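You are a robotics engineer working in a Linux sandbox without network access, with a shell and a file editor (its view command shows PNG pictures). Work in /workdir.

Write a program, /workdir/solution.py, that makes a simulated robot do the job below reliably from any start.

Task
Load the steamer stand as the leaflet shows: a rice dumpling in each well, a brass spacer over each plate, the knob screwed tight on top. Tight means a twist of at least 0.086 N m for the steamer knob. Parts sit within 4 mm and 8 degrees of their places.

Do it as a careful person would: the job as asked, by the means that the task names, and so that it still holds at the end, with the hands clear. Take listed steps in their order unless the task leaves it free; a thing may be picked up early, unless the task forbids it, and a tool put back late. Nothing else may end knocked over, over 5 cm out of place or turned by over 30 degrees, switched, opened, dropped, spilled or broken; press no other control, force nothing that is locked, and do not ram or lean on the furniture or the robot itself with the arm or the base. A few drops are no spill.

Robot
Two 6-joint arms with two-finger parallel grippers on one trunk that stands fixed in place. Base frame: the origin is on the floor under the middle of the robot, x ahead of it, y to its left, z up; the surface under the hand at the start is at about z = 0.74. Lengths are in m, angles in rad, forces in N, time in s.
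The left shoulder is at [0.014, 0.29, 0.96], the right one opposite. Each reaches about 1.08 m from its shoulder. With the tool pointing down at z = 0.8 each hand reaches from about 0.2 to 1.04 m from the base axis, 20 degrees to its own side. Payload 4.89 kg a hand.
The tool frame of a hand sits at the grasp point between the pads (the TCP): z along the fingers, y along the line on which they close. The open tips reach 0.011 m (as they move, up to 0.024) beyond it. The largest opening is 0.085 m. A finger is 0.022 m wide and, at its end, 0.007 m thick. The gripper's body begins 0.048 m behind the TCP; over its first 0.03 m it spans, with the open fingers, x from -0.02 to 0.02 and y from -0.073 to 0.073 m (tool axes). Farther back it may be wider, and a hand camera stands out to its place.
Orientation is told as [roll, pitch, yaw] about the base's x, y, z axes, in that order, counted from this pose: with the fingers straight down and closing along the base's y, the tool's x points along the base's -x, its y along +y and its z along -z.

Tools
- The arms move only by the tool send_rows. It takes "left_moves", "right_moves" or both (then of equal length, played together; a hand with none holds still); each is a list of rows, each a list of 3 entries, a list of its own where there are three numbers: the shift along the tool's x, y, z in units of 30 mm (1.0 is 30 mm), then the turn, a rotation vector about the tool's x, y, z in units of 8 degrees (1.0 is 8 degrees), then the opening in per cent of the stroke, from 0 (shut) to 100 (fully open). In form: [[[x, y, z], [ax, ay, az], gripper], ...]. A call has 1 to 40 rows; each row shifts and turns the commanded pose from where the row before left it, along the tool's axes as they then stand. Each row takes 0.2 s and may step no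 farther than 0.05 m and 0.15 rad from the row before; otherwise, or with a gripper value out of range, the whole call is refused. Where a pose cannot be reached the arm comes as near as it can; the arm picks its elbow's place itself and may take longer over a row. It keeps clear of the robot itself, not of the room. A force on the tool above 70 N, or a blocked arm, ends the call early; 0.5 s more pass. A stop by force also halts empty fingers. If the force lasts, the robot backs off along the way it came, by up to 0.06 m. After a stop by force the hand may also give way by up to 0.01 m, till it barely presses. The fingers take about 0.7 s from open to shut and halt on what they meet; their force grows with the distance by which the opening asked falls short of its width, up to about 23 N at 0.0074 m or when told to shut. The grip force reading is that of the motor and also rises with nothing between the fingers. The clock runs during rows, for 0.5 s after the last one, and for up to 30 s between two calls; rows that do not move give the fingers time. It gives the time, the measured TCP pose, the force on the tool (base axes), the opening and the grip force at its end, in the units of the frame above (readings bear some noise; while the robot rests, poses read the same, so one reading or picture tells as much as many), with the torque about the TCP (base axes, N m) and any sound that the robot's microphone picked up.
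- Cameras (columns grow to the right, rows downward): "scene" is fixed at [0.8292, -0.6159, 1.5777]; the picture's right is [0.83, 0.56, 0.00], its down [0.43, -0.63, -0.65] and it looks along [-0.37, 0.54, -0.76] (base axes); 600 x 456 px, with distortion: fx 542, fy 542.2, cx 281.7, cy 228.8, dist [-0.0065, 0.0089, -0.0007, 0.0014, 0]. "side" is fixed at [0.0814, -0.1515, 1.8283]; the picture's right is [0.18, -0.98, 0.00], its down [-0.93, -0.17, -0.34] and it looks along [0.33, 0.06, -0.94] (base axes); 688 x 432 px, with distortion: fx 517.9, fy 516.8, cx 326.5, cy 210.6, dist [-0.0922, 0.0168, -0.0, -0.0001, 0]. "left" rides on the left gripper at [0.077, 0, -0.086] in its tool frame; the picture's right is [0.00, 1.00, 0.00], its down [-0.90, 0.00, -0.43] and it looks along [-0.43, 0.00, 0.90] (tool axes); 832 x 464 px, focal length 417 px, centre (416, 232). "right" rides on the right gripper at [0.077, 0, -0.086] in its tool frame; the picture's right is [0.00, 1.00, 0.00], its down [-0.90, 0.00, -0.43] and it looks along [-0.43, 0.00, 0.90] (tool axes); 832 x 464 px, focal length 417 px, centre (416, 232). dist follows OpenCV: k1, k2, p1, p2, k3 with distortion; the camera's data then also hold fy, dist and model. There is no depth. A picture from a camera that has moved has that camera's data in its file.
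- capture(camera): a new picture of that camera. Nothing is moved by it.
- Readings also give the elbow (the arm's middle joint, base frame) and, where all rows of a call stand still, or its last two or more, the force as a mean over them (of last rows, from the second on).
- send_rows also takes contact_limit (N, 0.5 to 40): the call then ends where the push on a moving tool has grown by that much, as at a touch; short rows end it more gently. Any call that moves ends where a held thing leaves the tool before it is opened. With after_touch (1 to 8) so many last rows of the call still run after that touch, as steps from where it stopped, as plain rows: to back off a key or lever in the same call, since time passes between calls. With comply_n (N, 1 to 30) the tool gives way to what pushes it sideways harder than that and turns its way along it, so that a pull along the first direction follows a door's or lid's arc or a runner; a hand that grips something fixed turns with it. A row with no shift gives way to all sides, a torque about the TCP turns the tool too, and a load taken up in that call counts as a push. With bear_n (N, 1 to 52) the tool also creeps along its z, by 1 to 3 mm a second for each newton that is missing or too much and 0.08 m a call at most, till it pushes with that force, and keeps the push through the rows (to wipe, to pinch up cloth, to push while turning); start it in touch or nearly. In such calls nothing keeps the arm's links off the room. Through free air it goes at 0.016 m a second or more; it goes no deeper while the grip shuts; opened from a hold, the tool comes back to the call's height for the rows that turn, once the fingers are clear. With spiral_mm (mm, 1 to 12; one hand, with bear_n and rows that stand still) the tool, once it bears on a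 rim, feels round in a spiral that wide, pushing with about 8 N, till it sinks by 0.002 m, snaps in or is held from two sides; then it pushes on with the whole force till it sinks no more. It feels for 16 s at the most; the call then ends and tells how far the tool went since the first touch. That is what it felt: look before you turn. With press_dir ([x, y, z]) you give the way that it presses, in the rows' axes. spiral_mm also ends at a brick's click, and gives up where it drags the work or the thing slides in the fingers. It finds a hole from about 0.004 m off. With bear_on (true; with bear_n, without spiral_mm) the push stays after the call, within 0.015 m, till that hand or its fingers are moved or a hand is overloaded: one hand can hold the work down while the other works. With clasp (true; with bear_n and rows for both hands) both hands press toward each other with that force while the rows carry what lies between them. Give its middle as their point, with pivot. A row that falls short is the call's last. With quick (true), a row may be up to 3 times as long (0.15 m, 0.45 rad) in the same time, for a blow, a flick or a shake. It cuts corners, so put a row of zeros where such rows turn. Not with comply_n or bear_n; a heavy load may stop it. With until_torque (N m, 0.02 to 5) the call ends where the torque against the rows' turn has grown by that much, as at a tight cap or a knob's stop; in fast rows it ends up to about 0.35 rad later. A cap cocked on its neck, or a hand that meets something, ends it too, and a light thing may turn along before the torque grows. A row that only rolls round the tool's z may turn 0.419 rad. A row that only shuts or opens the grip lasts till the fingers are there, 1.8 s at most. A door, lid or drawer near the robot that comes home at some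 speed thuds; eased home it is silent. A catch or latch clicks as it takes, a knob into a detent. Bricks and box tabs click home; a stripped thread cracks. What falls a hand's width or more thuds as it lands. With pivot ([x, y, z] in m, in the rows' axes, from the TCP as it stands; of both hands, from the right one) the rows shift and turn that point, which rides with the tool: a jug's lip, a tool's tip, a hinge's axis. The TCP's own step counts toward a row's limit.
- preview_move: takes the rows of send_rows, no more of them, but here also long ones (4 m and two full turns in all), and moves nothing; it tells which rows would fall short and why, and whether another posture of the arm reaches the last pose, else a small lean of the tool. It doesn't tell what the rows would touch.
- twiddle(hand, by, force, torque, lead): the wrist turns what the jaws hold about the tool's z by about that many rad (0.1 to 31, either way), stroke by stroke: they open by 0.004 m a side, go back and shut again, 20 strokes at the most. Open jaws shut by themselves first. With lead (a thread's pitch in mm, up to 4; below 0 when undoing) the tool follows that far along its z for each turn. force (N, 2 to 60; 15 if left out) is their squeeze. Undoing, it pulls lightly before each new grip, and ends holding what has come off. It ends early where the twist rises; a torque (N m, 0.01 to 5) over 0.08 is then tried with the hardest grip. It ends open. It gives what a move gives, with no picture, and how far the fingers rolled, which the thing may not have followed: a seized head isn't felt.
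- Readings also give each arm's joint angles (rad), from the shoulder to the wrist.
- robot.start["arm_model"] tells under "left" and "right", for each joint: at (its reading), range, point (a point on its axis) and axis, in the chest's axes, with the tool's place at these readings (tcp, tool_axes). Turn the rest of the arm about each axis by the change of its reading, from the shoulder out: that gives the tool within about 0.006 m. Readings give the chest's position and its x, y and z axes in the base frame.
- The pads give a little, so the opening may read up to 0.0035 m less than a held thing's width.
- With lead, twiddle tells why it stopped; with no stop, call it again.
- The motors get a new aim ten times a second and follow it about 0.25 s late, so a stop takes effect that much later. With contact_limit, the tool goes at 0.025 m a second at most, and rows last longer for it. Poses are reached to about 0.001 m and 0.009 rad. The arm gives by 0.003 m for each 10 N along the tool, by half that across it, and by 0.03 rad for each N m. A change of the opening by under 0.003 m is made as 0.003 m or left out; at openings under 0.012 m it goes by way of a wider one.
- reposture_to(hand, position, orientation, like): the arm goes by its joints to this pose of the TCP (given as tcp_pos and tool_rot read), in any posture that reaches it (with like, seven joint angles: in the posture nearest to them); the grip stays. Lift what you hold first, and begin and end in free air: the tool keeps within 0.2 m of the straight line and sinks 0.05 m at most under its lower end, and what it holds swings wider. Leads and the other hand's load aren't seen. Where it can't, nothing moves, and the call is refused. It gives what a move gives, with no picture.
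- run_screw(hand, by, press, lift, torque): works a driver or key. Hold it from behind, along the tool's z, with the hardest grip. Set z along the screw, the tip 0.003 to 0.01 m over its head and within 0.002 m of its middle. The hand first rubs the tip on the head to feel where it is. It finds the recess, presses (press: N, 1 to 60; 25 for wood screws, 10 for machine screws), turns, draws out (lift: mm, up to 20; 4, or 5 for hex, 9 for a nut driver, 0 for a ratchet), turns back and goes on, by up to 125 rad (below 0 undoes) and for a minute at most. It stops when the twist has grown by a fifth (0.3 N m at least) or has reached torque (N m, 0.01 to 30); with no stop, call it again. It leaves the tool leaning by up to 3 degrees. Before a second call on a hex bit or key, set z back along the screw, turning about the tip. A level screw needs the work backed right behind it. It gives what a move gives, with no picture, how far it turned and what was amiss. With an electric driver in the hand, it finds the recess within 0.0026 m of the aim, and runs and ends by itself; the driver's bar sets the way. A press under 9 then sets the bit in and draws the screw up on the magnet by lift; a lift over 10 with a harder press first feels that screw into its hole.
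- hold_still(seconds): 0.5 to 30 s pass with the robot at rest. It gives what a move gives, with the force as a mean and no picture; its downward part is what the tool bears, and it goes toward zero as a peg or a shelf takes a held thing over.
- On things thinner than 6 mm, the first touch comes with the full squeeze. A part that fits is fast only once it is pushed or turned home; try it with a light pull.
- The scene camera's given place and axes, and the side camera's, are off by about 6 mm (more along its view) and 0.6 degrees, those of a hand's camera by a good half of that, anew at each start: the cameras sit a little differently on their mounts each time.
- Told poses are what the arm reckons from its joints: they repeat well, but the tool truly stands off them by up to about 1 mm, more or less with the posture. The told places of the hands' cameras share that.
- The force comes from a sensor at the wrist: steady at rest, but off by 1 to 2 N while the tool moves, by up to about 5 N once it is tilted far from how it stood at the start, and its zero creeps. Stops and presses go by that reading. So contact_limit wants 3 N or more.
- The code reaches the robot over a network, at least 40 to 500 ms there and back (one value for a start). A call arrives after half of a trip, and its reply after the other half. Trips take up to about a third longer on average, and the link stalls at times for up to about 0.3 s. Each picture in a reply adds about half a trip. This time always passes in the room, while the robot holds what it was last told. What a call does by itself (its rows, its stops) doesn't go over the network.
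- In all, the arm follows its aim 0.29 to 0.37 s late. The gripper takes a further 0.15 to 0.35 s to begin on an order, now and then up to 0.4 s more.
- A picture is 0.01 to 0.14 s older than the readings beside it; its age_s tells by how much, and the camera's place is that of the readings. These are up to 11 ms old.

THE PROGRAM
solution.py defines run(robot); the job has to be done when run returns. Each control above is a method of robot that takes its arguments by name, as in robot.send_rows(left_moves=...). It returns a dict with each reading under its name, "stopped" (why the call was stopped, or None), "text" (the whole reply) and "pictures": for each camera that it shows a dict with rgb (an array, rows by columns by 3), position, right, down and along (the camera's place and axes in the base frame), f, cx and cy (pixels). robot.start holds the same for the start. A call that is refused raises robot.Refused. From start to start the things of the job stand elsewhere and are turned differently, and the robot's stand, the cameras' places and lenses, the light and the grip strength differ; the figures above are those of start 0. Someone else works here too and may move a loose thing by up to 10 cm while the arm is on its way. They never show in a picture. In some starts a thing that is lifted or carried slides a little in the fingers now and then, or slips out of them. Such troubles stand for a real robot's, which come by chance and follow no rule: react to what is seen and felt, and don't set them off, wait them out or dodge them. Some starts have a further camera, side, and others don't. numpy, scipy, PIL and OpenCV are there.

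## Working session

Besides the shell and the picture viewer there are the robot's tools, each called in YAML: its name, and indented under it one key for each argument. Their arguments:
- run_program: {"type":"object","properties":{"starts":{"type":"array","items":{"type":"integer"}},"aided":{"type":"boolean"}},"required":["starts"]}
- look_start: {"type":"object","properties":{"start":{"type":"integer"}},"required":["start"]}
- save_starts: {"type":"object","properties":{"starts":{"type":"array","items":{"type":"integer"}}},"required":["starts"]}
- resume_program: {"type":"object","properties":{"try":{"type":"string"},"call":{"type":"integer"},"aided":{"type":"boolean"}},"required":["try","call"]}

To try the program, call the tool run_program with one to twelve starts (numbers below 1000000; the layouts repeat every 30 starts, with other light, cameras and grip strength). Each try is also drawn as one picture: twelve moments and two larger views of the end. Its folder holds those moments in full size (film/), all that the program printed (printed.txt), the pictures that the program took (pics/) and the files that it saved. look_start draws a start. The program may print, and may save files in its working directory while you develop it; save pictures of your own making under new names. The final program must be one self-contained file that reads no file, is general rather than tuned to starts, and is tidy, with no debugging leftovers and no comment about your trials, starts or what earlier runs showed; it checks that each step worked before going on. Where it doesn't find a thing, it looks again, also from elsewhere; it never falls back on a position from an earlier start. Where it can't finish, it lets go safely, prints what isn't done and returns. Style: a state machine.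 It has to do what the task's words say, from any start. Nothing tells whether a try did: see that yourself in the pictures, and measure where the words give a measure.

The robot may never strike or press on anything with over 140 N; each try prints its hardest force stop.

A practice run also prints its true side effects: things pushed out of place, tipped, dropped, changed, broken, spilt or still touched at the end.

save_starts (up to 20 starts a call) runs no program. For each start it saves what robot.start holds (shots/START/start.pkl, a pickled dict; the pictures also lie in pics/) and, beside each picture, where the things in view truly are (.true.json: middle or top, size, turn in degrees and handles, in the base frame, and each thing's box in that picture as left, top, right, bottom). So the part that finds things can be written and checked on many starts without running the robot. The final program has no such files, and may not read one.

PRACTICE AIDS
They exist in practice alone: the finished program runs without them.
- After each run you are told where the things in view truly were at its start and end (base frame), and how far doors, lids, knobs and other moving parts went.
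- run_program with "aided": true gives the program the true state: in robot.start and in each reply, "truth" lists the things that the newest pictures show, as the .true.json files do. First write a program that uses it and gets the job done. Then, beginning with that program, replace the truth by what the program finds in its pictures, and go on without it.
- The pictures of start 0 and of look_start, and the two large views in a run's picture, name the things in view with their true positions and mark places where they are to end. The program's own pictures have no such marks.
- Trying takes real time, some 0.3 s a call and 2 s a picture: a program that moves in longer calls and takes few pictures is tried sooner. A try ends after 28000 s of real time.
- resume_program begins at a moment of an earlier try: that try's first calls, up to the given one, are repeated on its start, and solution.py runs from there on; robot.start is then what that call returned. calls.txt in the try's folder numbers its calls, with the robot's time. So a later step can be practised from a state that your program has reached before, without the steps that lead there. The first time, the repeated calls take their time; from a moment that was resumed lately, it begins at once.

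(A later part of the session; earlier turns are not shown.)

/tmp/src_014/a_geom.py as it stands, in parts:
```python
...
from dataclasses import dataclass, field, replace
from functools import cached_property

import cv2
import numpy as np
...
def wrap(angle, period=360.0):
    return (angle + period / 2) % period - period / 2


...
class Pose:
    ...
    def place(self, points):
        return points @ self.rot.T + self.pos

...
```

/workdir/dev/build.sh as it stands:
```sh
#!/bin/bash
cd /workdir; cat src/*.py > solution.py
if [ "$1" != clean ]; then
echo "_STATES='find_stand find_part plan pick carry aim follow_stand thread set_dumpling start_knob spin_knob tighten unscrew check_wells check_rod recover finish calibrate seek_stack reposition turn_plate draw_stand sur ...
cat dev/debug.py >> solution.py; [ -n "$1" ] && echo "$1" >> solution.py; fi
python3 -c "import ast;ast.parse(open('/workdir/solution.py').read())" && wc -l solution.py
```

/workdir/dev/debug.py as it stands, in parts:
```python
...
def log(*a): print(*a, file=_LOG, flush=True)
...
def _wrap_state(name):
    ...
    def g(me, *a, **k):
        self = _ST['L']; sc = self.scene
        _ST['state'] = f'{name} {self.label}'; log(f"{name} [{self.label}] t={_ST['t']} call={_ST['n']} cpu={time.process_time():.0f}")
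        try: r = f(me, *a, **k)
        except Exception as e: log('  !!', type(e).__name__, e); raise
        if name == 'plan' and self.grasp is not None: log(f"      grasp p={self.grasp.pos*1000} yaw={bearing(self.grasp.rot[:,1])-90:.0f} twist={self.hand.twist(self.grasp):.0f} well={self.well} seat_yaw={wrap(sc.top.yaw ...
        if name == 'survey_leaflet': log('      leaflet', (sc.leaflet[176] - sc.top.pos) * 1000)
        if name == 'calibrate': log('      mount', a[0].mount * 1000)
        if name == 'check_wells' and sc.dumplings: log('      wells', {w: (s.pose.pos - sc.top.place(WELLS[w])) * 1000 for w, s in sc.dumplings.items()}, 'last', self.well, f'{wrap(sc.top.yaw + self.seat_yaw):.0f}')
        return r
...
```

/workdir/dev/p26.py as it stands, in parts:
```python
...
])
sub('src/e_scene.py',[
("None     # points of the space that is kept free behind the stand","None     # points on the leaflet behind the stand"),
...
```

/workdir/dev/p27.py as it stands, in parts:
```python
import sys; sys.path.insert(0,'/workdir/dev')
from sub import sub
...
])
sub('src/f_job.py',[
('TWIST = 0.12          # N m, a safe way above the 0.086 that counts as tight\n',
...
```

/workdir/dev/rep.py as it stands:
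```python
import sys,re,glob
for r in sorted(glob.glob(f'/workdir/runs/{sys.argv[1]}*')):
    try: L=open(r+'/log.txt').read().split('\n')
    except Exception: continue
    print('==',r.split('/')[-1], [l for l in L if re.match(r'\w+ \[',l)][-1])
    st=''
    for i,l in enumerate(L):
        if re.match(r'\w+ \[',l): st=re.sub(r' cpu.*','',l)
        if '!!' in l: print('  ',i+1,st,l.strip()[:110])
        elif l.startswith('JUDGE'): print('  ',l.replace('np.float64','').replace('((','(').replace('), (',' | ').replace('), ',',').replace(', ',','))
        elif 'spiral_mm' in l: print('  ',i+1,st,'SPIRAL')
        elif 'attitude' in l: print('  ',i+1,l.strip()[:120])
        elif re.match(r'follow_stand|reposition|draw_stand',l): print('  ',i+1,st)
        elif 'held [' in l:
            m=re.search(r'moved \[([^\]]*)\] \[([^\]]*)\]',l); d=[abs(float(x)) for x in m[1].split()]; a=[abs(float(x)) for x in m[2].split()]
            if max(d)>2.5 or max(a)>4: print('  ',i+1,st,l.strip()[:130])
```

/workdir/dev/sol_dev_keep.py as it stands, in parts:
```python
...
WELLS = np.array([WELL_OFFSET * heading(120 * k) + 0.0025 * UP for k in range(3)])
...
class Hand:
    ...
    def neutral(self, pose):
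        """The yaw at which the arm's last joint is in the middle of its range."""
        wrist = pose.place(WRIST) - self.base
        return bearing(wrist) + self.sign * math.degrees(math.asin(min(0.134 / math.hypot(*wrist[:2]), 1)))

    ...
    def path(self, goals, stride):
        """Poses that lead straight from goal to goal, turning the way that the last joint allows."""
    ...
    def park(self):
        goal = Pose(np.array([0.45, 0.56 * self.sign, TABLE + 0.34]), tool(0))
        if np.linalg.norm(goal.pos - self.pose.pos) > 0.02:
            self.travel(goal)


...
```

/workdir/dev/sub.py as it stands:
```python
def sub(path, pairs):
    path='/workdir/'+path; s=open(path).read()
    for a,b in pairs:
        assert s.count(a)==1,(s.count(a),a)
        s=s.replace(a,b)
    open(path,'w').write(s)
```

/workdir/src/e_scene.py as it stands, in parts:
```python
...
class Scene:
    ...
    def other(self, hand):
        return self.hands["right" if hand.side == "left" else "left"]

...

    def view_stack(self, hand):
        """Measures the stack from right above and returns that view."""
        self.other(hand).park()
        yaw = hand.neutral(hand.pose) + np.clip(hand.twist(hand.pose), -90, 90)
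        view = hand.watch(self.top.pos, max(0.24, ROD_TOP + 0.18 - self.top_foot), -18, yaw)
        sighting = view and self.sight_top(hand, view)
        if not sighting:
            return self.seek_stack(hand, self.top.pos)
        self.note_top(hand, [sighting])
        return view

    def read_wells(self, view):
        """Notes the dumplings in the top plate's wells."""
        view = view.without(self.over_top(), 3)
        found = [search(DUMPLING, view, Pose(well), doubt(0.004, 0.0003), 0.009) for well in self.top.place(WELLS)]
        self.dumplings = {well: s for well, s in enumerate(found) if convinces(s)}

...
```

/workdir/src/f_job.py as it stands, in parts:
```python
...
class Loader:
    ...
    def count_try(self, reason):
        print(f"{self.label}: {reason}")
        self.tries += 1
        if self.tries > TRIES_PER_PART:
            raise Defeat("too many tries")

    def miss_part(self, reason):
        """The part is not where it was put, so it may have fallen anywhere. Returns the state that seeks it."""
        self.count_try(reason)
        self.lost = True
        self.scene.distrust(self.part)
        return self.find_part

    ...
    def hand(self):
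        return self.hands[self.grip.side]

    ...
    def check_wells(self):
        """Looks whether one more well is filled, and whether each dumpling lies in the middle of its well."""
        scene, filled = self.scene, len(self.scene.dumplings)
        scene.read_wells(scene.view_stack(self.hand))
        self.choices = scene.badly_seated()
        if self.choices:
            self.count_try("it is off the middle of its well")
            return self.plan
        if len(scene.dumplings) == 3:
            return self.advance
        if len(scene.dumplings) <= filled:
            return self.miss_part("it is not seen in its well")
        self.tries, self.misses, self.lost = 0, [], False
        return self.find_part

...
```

```bash
cd /workdir; cat > /tmp/e.py <<'E'
import sys; sys.path.insert(0,'/workdir/dev')
from sub import sub
sub('src/a_geom.py',[("from functools import cached_property\n","from functools import cached_property\nfrom typing import NamedTuple\n")])
sub('src/e_scene.py',[
("""    def view_stack(self, hand):
        \"\"\"Measures the stack from right above and returns that view.\"\"\"
        self.other(hand).park()
        yaw = hand.neutral(hand.pose) + np.clip(hand.twist(hand.pose), -90, 90)
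""","""    def view_stack(self, hand, aside=0):
        \"\"\"Measures the stack from right above, with the hand turned aside by so much, and returns that view.\"\"\"
        self.other(hand).park()
        twist = np.clip(hand.twist(hand.pose), -90, 90)
        yaw = hand.neutral(hand.pose) + twist - math.copysign(aside, twist)
"""),
])
sub('src/f_job.py',[
("""        scene, filled = self.scene, len(self.scene.dumplings)
        scene.read_wells(scene.view_stack(self.hand))
""","""        scene, wanted = self.scene, min(len(self.scene.dumplings) + 1, 3)
        scene.read_wells(scene.view_stack(self.hand))
        if len(scene.dumplings) < wanted:
            scene.read_wells(scene.view_stack(self.hand, 70))
"""),
("""        if len(scene.dumplings) <= filled:
            return self.miss_part("it is not seen in its well")""","""        if len(scene.dumplings) < wanted:
            return self.miss_part("a dumpling is not seen in its well")"""),
("""self.count_try("it is off the middle of its well")""","""self.count_try("a dumpling is off the middle of its well")"""),
])
sub('dev/debug.py',[("if name == 'check_wells' and sc.dumplings: log('      wells', {w: (s.pose.pos - sc.top.place(WELLS[w])) * 1000 for w, s in sc.dumplings.items()}, 'last', self.well, f'{wrap(sc.top.yaw + self.seat_yaw):.0f}')",
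"if name == 'check_wells' and sc.dumplings: log('      wells', {w: (s.pose.pos - sc.top.place(WELLS[w])) * 1000 for w, s in sc.dumplings.items()}, 'last', self.well)")])
E
python3 /tmp/e.py; grep "mount\|leaflet \[" runs/035_start21/log.txt
dev/build.sh "
def _hook(L):
    _resume(L, 13, 3, (374.9,54.7,844.1), -144.5, [0.7,1.9,-0.2,2.3,0.5,1.5], [3.4,1.1,4.8,-0.3,-0.2,-0.5], 0.268)
    L.scene.on_rod = {'spacer': 0.872, 'knob': 0.891}; L.scene.dumplings = {0: None, 1: None, 2: None}; L.twist = 0.17
    L.find_stand = L.check_wells
"
```

```text
survey_leaflet [plate of tier 1] t=8.5 call=7 cpu=3
      leaflet [268.  -0.   0.]
      mount [ 0.7  1.9 -0.2  2.3  0.5  1.5]
      mount [ 3.4  1.1  4.8 -0.3 -0.2 -0.5]
2039 solution.py
```

resume_program:
  try: "035_start21"
  call: 596
  aided: true

```text
start 21: the program ran to its end; ended at 1182 s after 28 calls; force stops 0; side effects: none; picture: runs/039_start21/film.png
truly, at the start (base frame, m): steamer stand middle [0.374, 0.057, 0.819], turned 126.0 degrees; steamer plate middle [0.31, 0.422, 0.762], turned -94.0 degrees; rice dumpling middle [0.37, -0.103, 0.761], turned 90.0 degrees; rice dumpling middle [0.37, -0.175, 0.761], turned 127.0 degrees; rice dumpling middle [0.37, -0.247, 0.761], turned 164.0 degrees; brass spacer middle [0.292, -0.091, 0.753], turned 90.0 degrees; steamer plate middle [0.298, 0.252, 0.762], turned -74.0 degrees; rice dumpling middle [0.431, -0.075, 0.761], turned 158.0 degrees; rice dumpling middle [0.433, -0.181, 0.761], turned 115.0 degrees; rice dumpling middle [0.439, -0.247, 0.761], turned 164.0 degrees; brass spacer middle [0.292, -0.145, 0.753], turned 90.0 degrees; steamer plate middle [0.504, 0.415, 0.762], turned -177.0 degrees; rice dumpling middle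 [0.535, -0.102, 0.761], turned 80.0 degrees; rice dumpling middle [0.508, -0.175, 0.761], turned 127.0 degrees; rice dumpling middle [0.508, -0.247, 0.761], turned 164.0 degrees; brass spacer middle [0.279, -0.192, 0.753], turned -67.0 degrees
truly, at the end (base frame, m): steamer stand middle [0.375, 0.056, 0.819], turned 125.0 degrees; steamer plate middle [0.374, 0.055, 0.858], turned 126.0 degrees; rice dumpling middle [0.414, 0.039, 0.864], turned 103.0 degrees; rice dumpling middle [0.41, 0.08, 0.818], turned -161.0 degrees; steamer plate middle [0.375, 0.056, 0.812], turned -176.0 degrees; rice dumpling middle [0.34, 0.031, 0.864], turned 124.0 degrees; rice dumpling middle [0.336, 0.075, 0.818], turned 99.0 degrees; rice dumpling middle [0.374, 0.099, 0.772], turned 92.0 degrees; steamer plate middle [0.375, 0.055, 0.766], turned 124.0 degrees; rice dumpling middle [0.37, 0.098, 0.864], turned 154.0 degrees; rice dumpling middle [0.414, 0.036, 0.772], turned -128.0 degrees; rice dumpling middle [0.378, 0.013, 0.818], turned -125.0 degrees; brass spacer middle [0.374, 0.055, 0.881], turned 100.0 degrees; steamer knob middle [0.375, 0.056, 0.904], turned 170.0 degrees; folded red t-shirt middle [0.412, -0.569, 0.771], turned -89.0 degrees; folded teal t-shirt middle [0.415, -0.564, 0.75], turned -91.0 degrees
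last check: a dumpling is off the middle of its well
last check: done
The steamer stand is loaded; the knob was tightened with 0.17 N m.
```

```bash
cd /workdir; grep -v " still " runs/039_start21/log.txt | cut -c1-200; dev/build.sh; cp solution.py dev/sol_040.py
```

```text
check_wells [last check] t=0 call=0 cpu=1
    #2 t=1149.4 r [390.7  57.8 976.5] w=85.3 g=0.0 Fz=-0.5 
    #3 look right yaw=12
      fit plate m=0.69 sh=1.00 sp=18 p=[375.3  54.7 844.2] lean=0.2 err=[ 1.3 -0.4  0.2] tilt=0 dyaw=-0.6 OK
      top [375.3  54.7 844.2] yaw=-144.6 err=[ 1.3 -0.4  0.2] tilt=0 dyaw=-0.6
      fit dumpling m=0.86 sh=1.00 sp=0 p=[345.2  34.6 846.7] lean=0.0 err=[ 1.2 -0.4 -0.8] tilt=11 OK
      fit dumpling m=0.86 sh=0.80 sp=0 p=[415.4  38.4 846.8] lean=0.0 err=[ 1.4 -0.6  0.3] tilt=2 OK
      fit dumpling m=0.91 sh=1.00 sp=0 p=[371.3  97.5 846.8] lean=0.0 err=[ 1.3 -0.5  0.3] tilt=0 OK
      wells {0: array([4.5, 4.6, 0.1]), 1: array([1.5, 1.5, 0.2]), 2: array([-0. ,  0.5,  0. ])} last None
plan [last check] t=1149.4 call=3 cpu=1
      grasp p=[341.7  31.7 880.5] yaw=40 twist=-4 well=0 seat_yaw=45 gap=10.3
pick [last check] t=1149.4 call=5 cpu=1
    #6 t=1152.8 r [340.5  31.1 926.2] w=47.9 g=0.0 Fz=1.0 
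    #7 look right yaw=40
      fit dumpling m=0.77 sh=1.00 sp=0 p=[345.9  35.5 846.9] lean=0.0 err=[ 1.9  0.5 -0.6] tilt=11 OK
    #8 t=1154.3 r [341.8  32.8 908.9] w=47.9 g=0.1 Fz=1.4 
    #9 t=1156.5 r [342.1  32.8 879.7] w=47.9 g=0.0 Fz=0.9 contact_limit=3.5 
    #10 t=1158.0 r [342.1  32.8 879.7] w=35.6 g=0.6 Fz=1.1 
carry [last check] t=1164.1 call=15 cpu=1
    #16 t=1165.8 r [336.5  27.4 957.8] w=35.6 g=0.6 Fz=0.0 
aim [last check] t=1165.8 call=16 cpu=1
    #17 look right yaw=46
      fit plate m=0.88 sh=0.56 sp=12 p=[375.1  54.7 844.4] lean=0.3 err=[ 1.2 -0.3  0.4] tilt=0 dyaw=-0.4 OK
      top [375.2  54.7 844.3] yaw=-144.4 err=[ 1.2 -0.3  0.3] tilt=0 dyaw=-0.4
set_dumpling [last check] t=1165.8 call=17 cpu=1
    #18 t=1167.6 r [336.6  27.  919.8] w=35.6 g=0.6 Fz=0.3 
    #19 look right yaw=46
      fit plate m=0.66 sh=0.51 sp=10 p=[375.3  54.6 844.3] lean=0.1 err=[ 1.3 -0.4  0.3] tilt=0 dyaw=-0.6 OK
      top [375.3  54.6 844.3] yaw=-144.6 err=[ 1.3 -0.3  0.3] tilt=0 dyaw=-0.6
    #20 t=1171.0 r [336.9  27.2 881.8] w=35.6 g=0.9 Fz=0.2 contact_limit=3 
    #21 t=1172.3 r [336.9  27.1 881.7] w=44.3 g=0.1 Fz=0.3 
    #22 t=1173.8 r [336.7  26.9 921.9] w=44.3 g=0.0 Fz=0.4 
check_wells [last check] t=1173.8 call=22 cpu=2
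    #24 t=1176.2 r [384.5  65.5 975.9] w=85.3 g=0.1 Fz=-0.2 
    #25 look right yaw=45
      fit plate m=0.70 sh=1.00 sp=18 p=[375.2  54.6 844.4] lean=0.2 err=[ 1.3 -0.4  0.4] tilt=0 dyaw=-0.6 OK
      top [375.3  54.6 844.3] yaw=-144.6 err=[ 1.3 -0.4  0.3] tilt=0 dyaw=-0.6
      fit dumpling m=1.00 sh=1.00 sp=0 p=[341.   30.  847.1] lean=0.0 err=[ 1.  -1.   0.6] tilt=0 OK
      fit dumpling m=1.00 sh=0.86 sp=0 p=[415.3  38.6 846.9] lean=0.0 err=[ 1.3 -0.4  0.4] tilt=2 OK
      fit dumpling m=0.91 sh=0.84 sp=0 p=[371.2  97.7 846.9] lean=0.0 err=[ 1.2 -0.3  0.4] tilt=0 OK
      wells {0: array([0.4, 0. , 0.3]), 1: array([1.4, 1.6, 0.2]), 2: array([-0. ,  0.8,  0.1])} last 0
finish [last check] t=1176.2 call=25 cpu=2
    #26 t=1181.0 r [ 448.7 -559.7 1079.2] w=85.3 g=0.1 Fz=-0.1 
JUDGE plates [(0.766, 0, 0), (0.812, 0, 0), (0.858, 2, 0)] dumplings [(np.float64(2.5), 3), (np.float64(0.9), 2), (np.float64(0.3), 0), (np.float64(0.9), 0), (np.float64(0.6), 0), (np.float64(1.7), 2)
2033 solution.py
```

run_program:
  starts: [25,26,27,28,3,9,29]
  aided: true

```text
start 25: the program ran to its end; ended at 955 s after 525 calls; force stops 0; side effects: none; picture: runs/040_start25/film.png
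truly, at the start (base frame, m): steamer stand middle [0.502, -0.012, 0.819], turned -97.0 degrees; steamer plate middle [0.367, 0.366, 0.762], turned -90.0 degrees; rice dumpling middle [0.426, -0.135, 0.761], turned -154.0 degrees; rice dumpling middle [0.42, -0.225, 0.761], turned 127.0 degrees; rice dumpling middle [0.42, -0.297, 0.761], turned 164.0 degrees; brass spacer middle [0.342, -0.141, 0.753], turned 90.0 degrees; steamer plate middle [0.367, 0.196, 0.762], turned -70.0 degrees; rice dumpling middle [0.489, -0.153, 0.761], turned 90.0 degrees; rice dumpling middle [0.489, -0.225, 0.761], turned 127.0 degrees; rice dumpling middle [0.489, -0.297, 0.761], turned 164.0 degrees; brass spacer middle [0.342, -0.195, 0.753], turned 90.0 degrees; steamer plate middle [0.529, 0.282, 0.762], turned -50.0 degrees; rice dumpling middle [0.56, -0.136, 0.761], turned -156.0 degrees; rice dumpling middle [0.558, -0.225, 0.761], turned 127.0 degrees; rice dumpling middle [0.558, -0.297, 0.761], turned 164.0 degrees; brass spacer middle [0.368, -0.233, 0.753], turned -76.0 degrees
truly, at the end (base frame, m): steamer stand middle [0.506, -0.013, 0.819], turned -99.0 degrees; steamer plate middle [0.507, -0.013, 0.858], turned 121.0 degrees; rice dumpling middle [0.544, -0.033, 0.864], turned 127.0 degrees; rice dumpling middle [0.471, -0.035, 0.864], turned -175.0 degrees; brass spacer middle [0.507, -0.013, 0.881], turned 129.0 degrees; steamer plate middle [0.507, -0.013, 0.766], turned -120.0 degrees; rice dumpling middle [0.507, -0.056, 0.818], turned 117.0 degrees; rice dumpling middle [0.544, 0.008, 0.818], turned 146.0 degrees; rice dumpling middle [0.544, -0.034, 0.772], turned -65.0 degrees; steamer plate middle [0.507, -0.013, 0.812], turned -60.0 degrees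; rice dumpling middle [0.506, 0.029, 0.864], turned 164.0 degrees; rice dumpling middle [0.47, 0.009, 0.818], turned 108.0 degrees; rice dumpling middle [0.507, 0.03, 0.772], turned 94.0 degrees; steamer knob middle [0.506, -0.013, 0.904], turned -149.0 degrees; folded red t-shirt middle [0.462, -0.619, 0.771], turned -89.0 degrees; folded teal t-shirt middle [0.465, -0.614, 0.75], turned -91.0 degrees
plate 1: done
dumplings on plate 1: done
spacer 1: done
check of plate 1: done
plate 2: done
dumplings on plate 2: done
spacer 2: done
check of plate 2: done
plate 3: done
dumplings on plate 3: done
spacer 3: done
check of plate 3: done
knob: it is first set on a free spot of the tray
knob: done
last check: done
The steamer stand is loaded; the knob was tightened with 0.17 N m.

start 26: the program ran to its end; ended at 958 s after 518 calls; force stops 0; side effects: none; picture: runs/040_start26/film.png
truly, at the start (base frame, m): steamer stand middle [0.377, 0.045, 0.819], turned -17.0 degrees; steamer plate middle [0.309, 0.408, 0.762], turned -87.0 degrees; rice dumpling middle [0.378, -0.11, 0.761], turned 88.0 degrees; rice dumpling middle [0.37, -0.175, 0.761], turned 127.0 degrees; rice dumpling middle [0.385, -0.279, 0.761], turned -1.0 degrees; brass spacer middle [0.31, -0.077, 0.753], turned -108.0 degrees; steamer plate middle [0.319, 0.238, 0.762], turned -67.0 degrees; rice dumpling middle [0.439, -0.103, 0.761], turned 90.0 degrees; rice dumpling middle [0.439, -0.175, 0.761], turned 127.0 degrees; rice dumpling middle [0.439, -0.247, 0.761], turned 164.0 degrees; brass spacer middle [0.27, -0.138, 0.753], turned -88.0 degrees; steamer plate middle [0.476, 0.332, 0.762], turned -47.0 degrees; rice dumpling middle [0.508, -0.103, 0.761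], turned 90.0 degrees; rice dumpling middle [0.508, -0.175, 0.761], turned 127.0 degrees; rice dumpling middle [0.537, -0.281, 0.762], turned 166.0 degrees; brass spacer middle [0.292, -0.199, 0.753], turned 90.0 degrees
truly, at the end (base frame, m): steamer stand middle [0.376, 0.045, 0.819], turned -20.0 degrees; steamer plate middle [0.375, 0.044, 0.858], turned 120.0 degrees; rice dumpling middle [0.412, 0.023, 0.864], turned 75.0 degrees; rice dumpling middle [0.413, 0.022, 0.772], turned -127.0 degrees; rice dumpling middle [0.375, 0.087, 0.864], turned -21.0 degrees; steamer plate middle [0.375, 0.045, 0.812], turned 179.0 degrees; rice dumpling middle [0.339, 0.067, 0.818], turned 94.0 degrees; rice dumpling middle [0.375, 0.002, 0.818], turned -137.0 degrees; brass spacer middle [0.375, 0.044, 0.881], turned 146.0 degrees; steamer plate middle [0.377, 0.045, 0.766], turned -123.0 degrees; rice dumpling middle [0.339, 0.025, 0.772], turned 109.0 degrees; rice dumpling middle [0.377, 0.087, 0.772], turned 41.0 degrees; rice dumpling middle [0.339, 0.023, 0.864], turned -154.0 degrees; steamer knob middle [0.376, 0.045, 0.904], turned 99.0 degrees; folded red t-shirt middle [0.412, -0.569, 0.771], turned -89.0 degrees; folded teal t-shirt middle [0.415, -0.564, 0.75], turned -91.0 degrees
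plate 1: done
dumplings on plate 1: done
spacer 1: done
check of plate 1: done
plate 2: done
dumplings on plate 2: stopped in row 3 (right hand): the held thing left the tool; the commanded pose is now the measured one
dumplings on plate 2: done
spacer 2: done
check of plate 2: done
plate 3: done
dumplings on plate 3: done
spacer 3: done
check of plate 3: done
knob: done
last check: done
The steamer stand is loaded; the knob was tightened with 0.17 N m.

start 27: the program ran to its end; ended at 934 s after 536 calls; force stops 0; side effects: none; picture: runs/040_start27/film.png
truly, at the start (base frame, m): steamer stand middle [0.408, -0.004, 0.819], turned -176.0 degrees; steamer plate middle [0.314, 0.362, 0.762], turned -93.0 degrees; rice dumpling middle [0.37, -0.153, 0.761], turned 90.0 degrees; rice dumpling middle [0.37, -0.225, 0.761], turned 127.0 degrees; rice dumpling middle [0.37, -0.297, 0.761], turned 164.0 degrees; brass spacer middle [0.313, -0.129, 0.753], turned -41.0 degrees; steamer plate middle [0.305, 0.192, 0.762], turned -73.0 degrees; rice dumpling middle [0.439, -0.153, 0.761], turned 90.0 degrees; rice dumpling middle [0.439, -0.225, 0.761], turned 127.0 degrees; rice dumpling middle [0.439, -0.297, 0.761], turned 164.0 degrees; brass spacer middle [0.26, -0.142, 0.753], turned -112.0 degrees; steamer plate middle [0.471, 0.269, 0.762], turned -53.0 degrees; rice dumpling middle [0.532, -0.129, 0.761], turned -4.0 degrees; rice dumpling middle [0.508, -0.225, 0.761], turned 127.0 degrees; rice dumpling middle [0.508, -0.297, 0.761], turned 164.0 degrees; brass spacer middle [0.323, -0.172, 0.753], turned 170.0 degrees
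truly, at the end (base frame, m): steamer stand middle [0.405, -0.005, 0.819], turned -169.0 degrees; steamer plate middle [0.405, -0.005, 0.858], turned 128.0 degrees; rice dumpling middle [0.44, 0.019, 0.818], turned 117.0 degrees; rice dumpling middle [0.371, -0.031, 0.772], turned 157.0 degrees; rice dumpling middle [0.366, 0.012, 0.818], turned 160.0 degrees; steamer plate middle [0.405, -0.006, 0.812], turned -174.0 degrees; rice dumpling middle [0.445, -0.022, 0.864], turned 73.0 degrees; rice dumpling middle [0.445, -0.023, 0.772], turned -112.0 degrees; rice dumpling middle [0.409, -0.048, 0.818], turned -119.0 degrees; brass spacer middle [0.406, -0.005, 0.881], turned 105.0 degrees; steamer plate middle [0.406, -0.006, 0.766], turned -114.0 degrees; rice dumpling middle [0.4, 0.036, 0.864], turned 53.0 degrees; rice dumpling middle [0.371, -0.032, 0.864], turned 154.0 degrees; rice dumpling middle [0.401, 0.037, 0.772], turned 91.0 degrees; steamer knob middle [0.405, -0.005, 0.904], turned 171.0 degrees; folded red t-shirt middle [0.412, -0.619, 0.771], turned -89.0 degrees
plate 1: done
dumplings on plate 1: done
spacer 1: done
check of plate 1: done
plate 2: done
dumplings on plate 2: done
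spacer 2: done
check of plate 2: done
plate 3: its wells are out of line
plate 3: done
dumplings on plate 3: done
spacer 3: done
check of plate 3: done
knob: it is first set on a free spot of the tray
knob: done
last check: done
The steamer stand is loaded; the knob was tightened with 0.18 N m.

start 28: the program ran to its end; ended at 840 s after 498 calls; force stops 0; side effects: none; picture: runs/040_start28/film.png
truly, at the start (base frame, m): steamer stand middle [0.441, 0.048, 0.819], turned -83.0 degrees; steamer plate middle [0.314, 0.4, 0.762], turned -89.0 degrees; rice dumpling middle [0.37, -0.103, 0.761], turned 90.0 degrees; rice dumpling middle [0.353, -0.161, 0.761], turned -99.0 degrees; rice dumpling middle [0.37, -0.247, 0.761], turned 164.0 degrees; brass spacer middle [0.283, -0.083, 0.753], turned 173.0 degrees; steamer plate middle [0.316, 0.23, 0.762], turned -69.0 degrees; rice dumpling middle [0.439, -0.103, 0.761], turned 90.0 degrees; rice dumpling middle [0.439, -0.175, 0.761], turned 127.0 degrees; rice dumpling middle [0.469, -0.241, 0.761], turned -177.0 degrees; brass spacer middle [0.292, -0.145, 0.753], turned 90.0 degrees; steamer plate middle [0.477, 0.317, 0.762], turned -49.0 degrees; rice dumpling middle [0.508, -0.103, 0.761], turned 90.0 degrees; rice dumpling middle [0.508, -0.175, 0.761], turned 127.0 degrees; rice dumpling middle [0.524, -0.26, 0.761], turned 12.0 degrees; brass spacer middle [0.292, -0.199, 0.753], turned 90.0 degrees
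truly, at the end (base frame, m): steamer stand middle [0.442, 0.047, 0.819], turned -82.0 degrees; steamer plate middle [0.443, 0.047, 0.858], turned 121.0 degrees; rice dumpling middle [0.441, 0.091, 0.772], turned -9.0 degrees; rice dumpling middle [0.48, 0.027, 0.772], turned 12.0 degrees; rice dumpling middle [0.479, 0.07, 0.818], turned -163.0 degrees; brass spacer middle [0.442, 0.047, 0.881], turned 105.0 degrees; steamer plate middle [0.443, 0.047, 0.812], turned -178.0 degrees; rice dumpling middle [0.443, 0.089, 0.864], turned 131.0 degrees; rice dumpling middle [0.407, 0.024, 0.864], turned 146.0 degrees; rice dumpling middle [0.405, 0.069, 0.818], turned 166.0 degrees; steamer plate middle [0.442, 0.048, 0.766], turned -119.0 degrees; rice dumpling middle [0.405, 0.026, 0.772], turned 112.0 degrees; rice dumpling middle [0.444, 0.005, 0.818], turned -173.0 degrees; rice dumpling middle [0.479, 0.026, 0.864], turned 4.0 degrees; steamer knob middle [0.442, 0.047, 0.904], turned 178.0 degrees; folded red t-shirt middle [0.412, -0.569, 0.771], turned -89.0 degrees
plate 1: done
dumplings on plate 1: done
spacer 1: done
check of plate 1: done
plate 2: done
dumplings on plate 2: done
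spacer 2: done
check of plate 2: done
plate 3: done
dumplings on plate 3: done
spacer 3: done
check of plate 3: done
knob: done
last check: done
The steamer stand is loaded; the knob was tightened with 0.17 N m.

start 3: the program ran to its end; ended at 1061 s after 526 calls; force stops 0; side effects: none; picture: runs/040_start3/film.png
truly, at the start (base frame, m): steamer stand middle [0.544, 0.066, 0.819], turned 94.0 degrees; steamer plate middle [0.436, 0.5, 0.762], turned 158.0 degrees; rice dumpling middle [0.483, -0.074, 0.761], turned -144.0 degrees; rice dumpling middle [0.438, -0.162, 0.761], turned 85.0 degrees; rice dumpling middle [0.456, -0.239, 0.761], turned 152.0 degrees; brass spacer middle [0.362, -0.165, 0.753], turned -166.0 degrees; steamer plate middle [0.412, 0.246, 0.762], turned -68.0 degrees; rice dumpling middle [0.559, -0.125, 0.761], turned -30.0 degrees; rice dumpling middle [0.538, -0.183, 0.761], turned 115.0 degrees; rice dumpling middle [0.523, -0.253, 0.761], turned 152.0 degrees; brass spacer middle [0.401, -0.123, 0.753], turned 78.0 degrees; steamer plate middle [0.649, 0.399, 0.762], turned -174.0 degrees; rice dumpling middle [0.636, -0.101, 0.761], turned -18.0 degrees; rice dumpling middle [0.606, -0.197, 0.761], turned 115.0 degrees; rice dumpling middle [0.591, -0.268, 0.761], turned 152.0 degrees; brass spacer middle [0.336, -0.093, 0.749], turned 1.0 degrees
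truly, at the end (base frame, m): steamer stand middle [0.545, 0.064, 0.819], turned 91.0 degrees; steamer plate middle [0.546, 0.064, 0.812], turned 56.0 degrees; rice dumpling middle [0.548, 0.105, 0.864], turned -148.0 degrees; rice dumpling middle [0.544, 0.021, 0.818], turned 130.0 degrees; rice dumpling middle [0.507, 0.045, 0.864], turned 172.0 degrees; brass spacer middle [0.546, 0.064, 0.881], turned -119.0 degrees; steamer plate middle [0.545, 0.063, 0.858], turned -122.0 degrees; rice dumpling middle [0.582, 0.039, 0.772], turned -130.0 degrees; rice dumpling middle [0.511, 0.088, 0.818], turned 138.0 degrees; steamer plate middle [0.546, 0.064, 0.766], turned 116.0 degrees; rice dumpling middle [0.581, 0.041, 0.864], turned -50.0 degrees; rice dumpling middle [0.507, 0.045, 0.772], turned 140.0 degrees; rice dumpling middle [0.55, 0.107, 0.772], turned 73.0 degrees; steamer knob middle [0.545, 0.064, 0.904], turned -44.0 degrees; folded red t-shirt middle [0.512, -0.569, 0.771], turned -89.0 degrees; folded teal t-shirt middle [0.515, -0.564, 0.75], turned -91.0 degrees
plate 1: done
dumplings on plate 1: the part is not where it was
dumplings on plate 1: a dumpling is off the middle of its well
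dumplings on plate 1: the grasp is planned anew
dumplings on plate 1: done
spacer 1: done
check of plate 1: done
plate 2: done
dumplings on plate 2: done
spacer 2: done
check of plate 2: done
plate 3: done
dumplings on plate 3: done
spacer 3: done
check of plate 3: done
knob: done
last check: done
The steamer stand is loaded; the knob was tightened with 0.18 N m.

start 9: the program ran to its end; ended at 997 s after 553 calls; force stops 0; side effects: none; picture: runs/040_start9/film.png
truly, at the start (base frame, m): steamer stand middle [0.385, 0.065, 0.819], turned 166.0 degrees; steamer plate middle [0.316, 0.42, 0.762], turned -90.0 degrees; rice dumpling middle [0.365, -0.078, 0.761], turned -175.0 degrees; rice dumpling middle [0.356, -0.171, 0.761], turned 126.0 degrees; rice dumpling middle [0.361, -0.252, 0.761], turned -138.0 degrees; brass spacer middle [0.28, -0.085, 0.753], turned 89.0 degrees; steamer plate middle [0.316, 0.25, 0.762], turned -70.0 degrees; rice dumpling middle [0.426, -0.101, 0.761], turned 89.0 degrees; rice dumpling middle [0.425, -0.173, 0.761], turned 126.0 degrees; rice dumpling middle [0.423, -0.245, 0.761], turned 163.0 degrees; brass spacer middle [0.253, -0.139, 0.753], turned 102.0 degrees; steamer plate middle [0.478, 0.335, 0.762], turned -50.0 degrees; rice dumpling middle [0.487, -0.088, 0.761], turned -139.0 degrees; rice dumpling middle [0.493, -0.174, 0.761], turned 126.0 degrees; rice dumpling middle [0.494, -0.279, 0.762], turned -124.0 degrees; brass spacer middle [0.297, -0.154, 0.753], turned 136.0 degrees
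truly, at the end (base frame, m): steamer stand middle [0.389, 0.059, 0.819], turned 165.0 degrees; steamer plate middle [0.39, 0.059, 0.858], turned 123.0 degrees; rice dumpling middle [0.387, 0.101, 0.864], turned 178.0 degrees; rice dumpling middle [0.354, 0.036, 0.864], turned -135.0 degrees; brass spacer middle [0.389, 0.059, 0.881], turned 109.0 degrees; steamer plate middle [0.389, 0.06, 0.812], turned -177.0 degrees; rice dumpling middle [0.388, 0.103, 0.772], turned 85.0 degrees; steamer plate middle [0.389, 0.06, 0.766], turned -119.0 degrees; rice dumpling middle [0.351, 0.079, 0.818], turned 155.0 degrees; rice dumpling middle [0.427, 0.041, 0.864], turned -133.0 degrees; steamer knob middle [0.389, 0.059, 0.904], turned -30.0 degrees; folded red t-shirt middle [0.412, -0.569, 0.771], turned -89.0 degrees; folded teal t-shirt middle [0.415, -0.565, 0.75], turned -91.0 degrees; blue napkin middle [0.593, 0.619, 0.754], its own corners [[0.614, 0.649, 0.741], [0.668, 0.597, 0.742], [0.64, 0.567, 0.749], [0.501, 0.701, 0.741]], 33% lying open; steamer plate board middle [0.398, 0.335, 0.744], turned -90.0 degrees
plate 1: done
dumplings on plate 1: done
spacer 1: the part is not where it was
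spacer 1: done
check of plate 1: done
plate 2: done
dumplings on plate 2: stopped in row 2 (right hand): the held thing left the tool; the commanded pose is now the measured one
dumplings on plate 2: done
spacer 2: done
check of plate 2: done
plate 3: done
dumplings on plate 3: done
spacer 3: done
check of plate 3: done
knob: it is first set on a free spot of the tray
knob: done
last check: done
The steamer stand is loaded; the knob was tightened with 0.18 N m.

start 29: the program ran to its end; ended at 1042 s after 543 calls; force stops 0; side effects: none; picture: runs/040_start29/film.png
truly, at the start (base frame, m): steamer stand middle [0.503, -0.05, 0.819], turned -93.0 degrees; steamer plate middle [0.37, 0.328, 0.762], turned -96.0 degrees; rice dumpling middle [0.42, -0.203, 0.761], turned 90.0 degrees; rice dumpling middle [0.42, -0.275, 0.761], turned 127.0 degrees; rice dumpling middle [0.429, -0.368, 0.761], turned -96.0 degrees; brass spacer middle [0.319, -0.201, 0.753], turned -156.0 degrees; steamer plate middle [0.353, 0.158, 0.762], turned -76.0 degrees; rice dumpling middle [0.489, -0.203, 0.761], turned 90.0 degrees; rice dumpling middle [0.501, -0.257, 0.761], turned -76.0 degrees; rice dumpling middle [0.489, -0.347, 0.761], turned 164.0 degrees; brass spacer middle [0.342, -0.245, 0.753], turned 90.0 degrees; steamer plate middle [0.523, 0.227, 0.762], turned -56.0 degrees; rice dumpling middle [0.583, -0.182, 0.761], turned 106.0 degrees; rice dumpling middle [0.582, -0.261, 0.761], turned -156.0 degrees; rice dumpling middle [0.579, -0.364, 0.761], turned -159.0 degrees; brass spacer middle [0.282, -0.285, 0.749], turned -39.0 degrees
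truly, at the end (base frame, m): steamer stand middle [0.498, -0.059, 0.819], turned -89.0 degrees; steamer plate middle [0.499, -0.059, 0.858], turned -117.0 degrees; rice dumpling middle [0.537, -0.08, 0.772], turned -150.0 degrees; rice dumpling middle [0.498, -0.015, 0.772], turned 58.0 degrees; rice dumpling middle [0.463, -0.082, 0.864], turned 18.0 degrees; steamer plate middle [0.499, -0.059, 0.766], turned -119.0 degrees; rice dumpling middle [0.461, -0.04, 0.818], turned 62.0 degrees; rice dumpling middle [0.535, -0.037, 0.818], turned -13.0 degrees; rice dumpling middle [0.462, -0.081, 0.772], turned -156.0 degrees; steamer plate middle [0.499, -0.059, 0.812], turned -59.0 degrees; rice dumpling middle [0.536, -0.077, 0.864], turned 90.0 degrees; rice dumpling middle [0.496, -0.017, 0.864], turned -76.0 degrees; brass spacer middle [0.499, -0.059, 0.881], turned -16.0 degrees; steamer knob middle [0.498, -0.059, 0.904], turned 115.0 degrees; folded red t-shirt middle [0.462, -0.669, 0.771], turned -89.0 degrees; folded teal t-shirt middle [0.465, -0.664, 0.75], turned -91.0 degrees
plate 1: done
dumplings on plate 1: done
spacer 1: done
check of plate 1: done
plate 2: done
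dumplings on plate 2: done
spacer 2: done
check of plate 2: done
plate 3: stopped in row 5 (left hand): the held thing left the tool; the commanded pose is now the measured one
plate 3: it is not seen in its place
plate 3: done
dumplings on plate 3: done
spacer 3: it is first set on a free spot of the tray
spacer 3: done
check of plate 3: done
knob: done
last check: done
The steamer stand is loaded; the knob was tightened with 0.17 N m.
```

```bash
cd /workdir; python3 dev/rep.py 040; dev/build.sh clean; cp solution.py dev/sol_clean_040.py; awk 'length>120' solution.py | wc -l; python3 -m pyflakes solution.py 2>&1 | head
```

```text
== 040_start25 finish [last check] t=949.8 call=522 cpu=83
   320 thread [plate 2] t=277.2 call=200 SPIRAL
   495 thread [spacer 2] t=432.0 call=304 SPIRAL
   762 reposition [knob] t=676.0 call=463
   789 attitude m=0.89 lean=0 az=-130 at [ 484.8 -247.4  761.6]
   JUDGE plates [(0.766,0,0 | 0.812,0,0 | 0.858,1,0)] dumplings [(0.8,2 | 0.3,0 | 0.5,0 | 0.5,0 | 0.3,0 | 0.8,0 | 0.6,0 | 0.4,0 | 0.6,0)] spacers [(0.789,1.0,0 | 0.835,0.0,0 | 0.881,0.0,0)]
== 040_start26 finish [last check] t=952.5 call=515 cpu=88
   347 set_dumpling [dumplings on plate 2] t=322.3 call=217 !! Trouble stopped in row 3 (right hand): the held thing left the tool; the commanded pose is now the measured
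   531 thread [spacer 2] t=479.9 call=324 SPIRAL
   699 attitude m=0.80 lean=2 az=149 at [593.3 -57.8 754.8] err=[-0.8 -0.7  2.3] tilt=0
   JUDGE plates [(0.766,0,0 | 0.812,2,0 | 0.858,3,0)] dumplings [(0.4,0 | 0.7,0 | 2.3,2 | 1.0,0 | 0.4,0 | 0.9,0 | 0.3,0 | 0.5,0 | 0.8,0)] spacers [(0.789,2.0,0 | 0.835,2.2,0 | 0.881,2.2,0)]
== 040_start27 finish [last check] t=929.5 call=533 cpu=80
   317 thread [plate 2] t=265.6 call=196 SPIRAL
   548 thread [plate 3] t=461.3 call=334 SPIRAL
   569 aim [plate 3] t=503.9 call=351 held [20.2  0.3 34.2] moved [-0.7  0.5 -0.3] [-0.3 -0.4 -8.1] err=[ 0.5 -0.6 -0.3] tilt=0 dyaw=-0.7
   782 reposition [knob] t=664.0 call=473
   809 attitude m=0.84 lean=1 az=13 at [ 465.3 -257.8  760.8]
   JUDGE plates [(0.766,0,0 | 0.812,0,0 | 0.858,2,0)] dumplings [(0.6,0 | 0.3,0 | 0.9,0 | 0.6,0 | 0.7,0 | 0.5,0 | 1.2,0 | 1.4,0 | 1.0,0)] spacers [(0.789,0.0,0 | 0.835,1.0,0 | 0.881,1.0,0)]
== 040_start28 finish [last check] t=835.7 call=495 cpu=66
   561 thread [plate 3] t=448.4 call=338 SPIRAL
   JUDGE plates [(0.766,0,0 | 0.812,1,0 | 0.858,0,0)] dumplings [(0.6,0 | 0.9,0 | 0.6,0 | 0.5,0 | 2.1,3 | 0.7,0 | 0.9,0 | 1.2,2 | 1.2,0)] spacers [(0.789,1.0,0 | 0.835,1.0,0 | 0.881,1.0,0)]
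== 040_start29 finish [last check] t=1037.2 call=540 cpu=92
   53 aim [plate 1] t=51.0 call=37 held [18.5  0.2 34.1] moved [-0.   0.2  0.3] [ 0.  -0.   8.9] err=[0.2 0.6 2.1] tilt=0 dyaw=1.6
   277 thread [spacer 1] t=249.5 call=167 SPIRAL
   325 aim [plate 2] t=302.3 call=192 held [22.9  1.3 38.2] moved [ 0.1  1.3 -4.7] [ 0.3 -0.3 -7.5] err=[-0.   1.6  2.6] tilt=1 dyaw=-0.8
   352 thread [plate 2] t=316.1 call=198 SPIRAL
   568 carry [plate 3] t=527.2 call=331 !! Trouble stopped in row 5 (left hand): the held thing left the tool; the commanded pose is now the measured 
   597 aim [plate 3] t=560.3 call=352 held [19.9 -0.  33.6] moved [-0.7  0.3  0. ] [0.2 0.3 4.2] err=[1.2 0.2 2.1] tilt=0 dyaw=-0.2
   771 reposition [spacer 3] t=715.5 call=457
   798 attitude m=0.97 lean=1 az=100 at [ 481.9 -264.1  753.5] err=[-0.1  0.9  0.5] tilt=0
   871 start_knob [knob] t=823.1 call=520 SPIRAL
   JUDGE plates [(0.766,0,0 | 0.812,0,0 | 0.858,2,0)] dumplings [(0.9,1 | 1.5,1 | 0.6,0 | 1.8,2 | 0.4,0 | 0.9,0 | 0.4,0 | 1.6,0 | 0.9,0)] spacers [(0.789,1.0,0 | 0.835,1.0,0 | 0.881,0.0,0)]
== 040_start3 finish [last check] t=1054.4 call=523 cpu=69
   56 aim [plate 1] t=60.0 call=40 held [19.5 -0.7 34.8] moved [-0.1 -0.7 -0.5] [ 0.3  0.1 -5.3] err=[ 0.6 -1.7  0.1] tilt=1 dyaw=0.6
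   199 pick [dumplings on plate 1] t=207.4 call=130 !! Trouble the part is not where it was
   JUDGE plates [(0.766,0,0 | 0.812,0,0 | 0.858,2,0)] dumplings [(1.5,2 | 0.9,0 | 1.2,3 | 1.1,1 | 0.7,0 | 0.3,0 | 1.6,2 | 2.0,1 | 0.5,0)] spacers [(0.789,1.0,0 | 0.835,0.0,0 | 0.881,0.0,0)]
== 040_start9 finish [last check] t=991.8 call=550 cpu=84
   258 pick [spacer 1] t=225.3 call=171 !! Trouble the part is not where it was
   353 thread [plate 2] t=305.9 call=217 SPIRAL
   385 carry [dumplings on plate 2] t=352.5 call=241 !! Trouble stopped in row 2 (right hand): the held thing left the tool; the commanded pose is now the measured
   773 thread [spacer 3] t=674.5 call=471 SPIRAL
   799 reposition [knob] t=713.1 call=486
   829 attitude m=0.86 lean=1 az=85 at [ 445.7 -207.7  761.1]
   JUDGE plates [(0.766,0,0 | 0.812,2,0 | 0.858,2,0)] dumplings [(0.4,0 | 0.9,0 | 0.6,0 | 0.6,0 | 0.3,0 | 0.4,0 | 0.9,0 | 0.4,0 | 1.6,0)] spacers [(0.789,0.0,0 | 0.835,1.0,0 | 0.881,1.0,0)]
1920 solution.py
2
python3.13: No module named pyflakes
```

```bash
cd /workdir; python3 - <<'E'
import ast,re
s=open('solution.py').read(); t=ast.parse(s)
names=set()
for n in ast.walk(t):
    if isinstance(n,(ast.FunctionDef,ast.ClassDef)): names.add(n.name)
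    if isinstance(n,ast.Name) and isinstance(n.ctx,ast.Store): names.add(n.id)
    if isinstance(n,ast.Attribute) and isinstance(n.ctx,ast.Store): names.add(n.attr)
    if isinstance(n,ast.alias): names.add(n.asname or n.name)
    if isinstance(n,ast.arg): names.add(n.arg)
print([n for n in names if len(re.findall(r'\b'+n+r'\b',s))<2])
for f in ast.walk(t):
    if isinstance(f,ast.FunctionDef):
        st={n.id for n in ast.walk(f) if isinstance(n,ast.Name) and isinstance(n.ctx,ast.Store)}|{a.arg for a in f.args.args}
        ld={n.id for n in ast.walk(f) if isinstance(n,ast.Name) and isinstance(n.ctx,ast.Load)}
        if st-ld-{'_','self'}: print(f.name, st-ld-{'_','self'})
for i,l in enumerate(s.split('\n')):
    if len(l)>120: print(i+1,l)
E
sed -n 30,200p src/a_geom.py; sed -n 1,60p src/b_shapes.py; sed -n 135,200p src/b_shapes.py
```

```text
['__matmul__']
1363         return cheapest((self.awkwardness(self.seat(yaw, well) @ held.inverse(), self.grip.let_go, obstacles), well, yaw)
1682                         cost += min([way[0] for way in self.berths(part, self.hold(grasp, part.pose))], default=math.inf)
def turn_of(matrix):
    return Rotation.from_matrix(matrix).as_rotvec()


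def about_z(yaw):
    return turn(UP * math.radians(yaw))


def about_y(tilt):
    return turn([0, math.radians(tilt), 0])


def heading(yaw):
    return about_z(yaw)[:, 0]


def bearing(v):
    return math.degrees(math.atan2(v[1], v[0]))


def wrap(angle, period=360.0):
    return (angle + period / 2) % period - period / 2


def apart(a, b):
    """Distance as seen from above."""
    return math.hypot(a[0] - b[0], a[1] - b[1])


def at_height(point, z):
    return np.array([point[0], point[1], z])


def skew(v):
    return np.cross(np.eye(3), v)


def swing(a, b):
    """The least rotation that takes the direction a to b."""
    axis = np.cross(a, b)
    return turn(unit(axis) * math.atan2(np.linalg.norm(axis), a @ b))


@dataclass
class Pose:
    pos: np.ndarray
    rot: np.ndarray = field(default_factory=lambda: np.eye(3))

    def __matmul__(self, other):
        return Pose(self.place(other.pos), self.rot @ other.rot)

    def inverse(self):
        return Pose(-self.pos @ self.rot, self.rot.T)

    def place(self, points):
        return points @ self.rot.T + self.pos

    def local(self, points):
        return (points - self.pos) @ self.rot

    def shifted(self, shift):
        return Pose(self.pos + shift, self.rot)

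    def stepped(self, step):
        """The pose after a shift (step[:3]) and a turn (step[3:]) in the base's axes."""
        return Pose(self.pos + step[:3], turn(step[3:]) @ self.rot)

    def step_from(self, other):
        return np.r_[self.pos - other.pos, turn_of(self.rot @ other.rot.T)]

    @property
    def yaw(self):
        return bearing(self.rot[:, 0])

    @property
    def lean(self):
        return math.degrees(math.acos(np.clip(self.rot[2, 2], -1, 1)))


# ---------------------------------------------------------------- the parts' shapes

def circle(radius, z, count, centre=(0.0, 0.0)):
    a = np.linspace(0, 2 * math.pi, count, endpoint=False)
    return np.c_[centre[0] + radius * np.cos(a), centre[1] + radius * np.sin(a), np.full(count, z)]


def lobed(radius, z, count=64):
    """The outline of the knob's head."""
    line = circle(1.0, z, count)
    line[:, :2] *= radius * (0.947 + 0.053 * np.cos(8 * np.arctan2(line[:, 1:2], line[:, :1])))
    return line


def frame(x, y, z):
    """Points every 4 mm along a rectangle."""
    corners = np.array([[x[0], y[0], z], [x[1], y[0], z], [x[1], y[1], z], [x[0], y[1], z]])
    return np.vstack([np.linspace(a, b, round(apart(a, b) / 0.004), endpoint=False)
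                      for a, b in zip(corners, np.roll(corners, -1, 0))])


def lathe(profile, count=48):
    """Points on the body of revolution with this list of (radius, height)."""
    return np.vstack([circle(radius, z, count) for radius, z in profile])


@dataclass(eq=False)
class Shape:
    """What a part shows to a camera; its origin is the middle of its foot."""
    name: str
    radius: float
    height: float
    bodies: list = field(default_factory=list)     # convex point sets, each with the number of outline points
    creases: list = field(default_factory=list)    # closed lines
    skirts: list = field(default_factory=list)     # closed lines that show only on the side toward the camera
    spots: np.ndarray = field(default_factory=lambda: np.zeros((0, 3)))
    yaws: tuple = (0,)                              # the turns that look different
    slack: float = 0.0004                           # how far a true outline may stray from this one
    merged: bool = False                            # the bodies show only their common outline

    def contours(self, eye):
        """Points and directions of the edges that are seen from eye, all in the part's own axes."""
        points, ways = [], []
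        for line, whole in [(line, True) for line in self.creases] + [(line, False) for line in self.skirts]:
            shown = whole | (((eye - line) * line)[:, :2].sum(1) > 0)
            points.append(line[shown])
            ways.append((np.roll(line, -1, 0) - np.roll(line, 1, 0))[shown])
        sight = swing(UP, unit(-eye))

        def flatten(solid):
            rays = (solid - eye) @ sight
            return (1000 * rays[:, :2] / rays[:, 2:]).astype(np.float32)

        for body, count in self.bodies:
            hull = body[cv2.convexHull(flatten(body), returnPoints=False).ravel()]
            sides = np.roll(hull, -1, 0) - hull
            run = np.r_[0, np.cumsum(np.linalg.norm(flatten(hull + sides) - flatten(hull), axis=1))]
            marks = (np.arange(count) + 0.5) / count * run[-1]
            side = np.searchsorted(run, marks) - 1
            line = hull[side] + ((marks - run[side]) / np.diff(run)[side])[:, None] * sides[side]

TUMBLES = {
    "dumpling": Tumble(replace(DUMPLING, slack=0.0005), 0.013, (0, 42, 92, 127, 143)),
    "spacer": Tumble(replace(SPACER, creases=[]), 0.009, (0, 90)),
    "knob": Tumble(Shape("knob", 0.016, 0.028, merged=True, slack=0.0007, bodies=[
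        (lathe([(0.010, 0.008), (0.0153, 0.012), (0.0153, 0.0247), (0.012, 0.028)]), 56),
        (lathe([(0.0102, 0.0), (0.0102, 0.010)]), 32)]), 0.017, (0, 60, 90, 180)),
}
```

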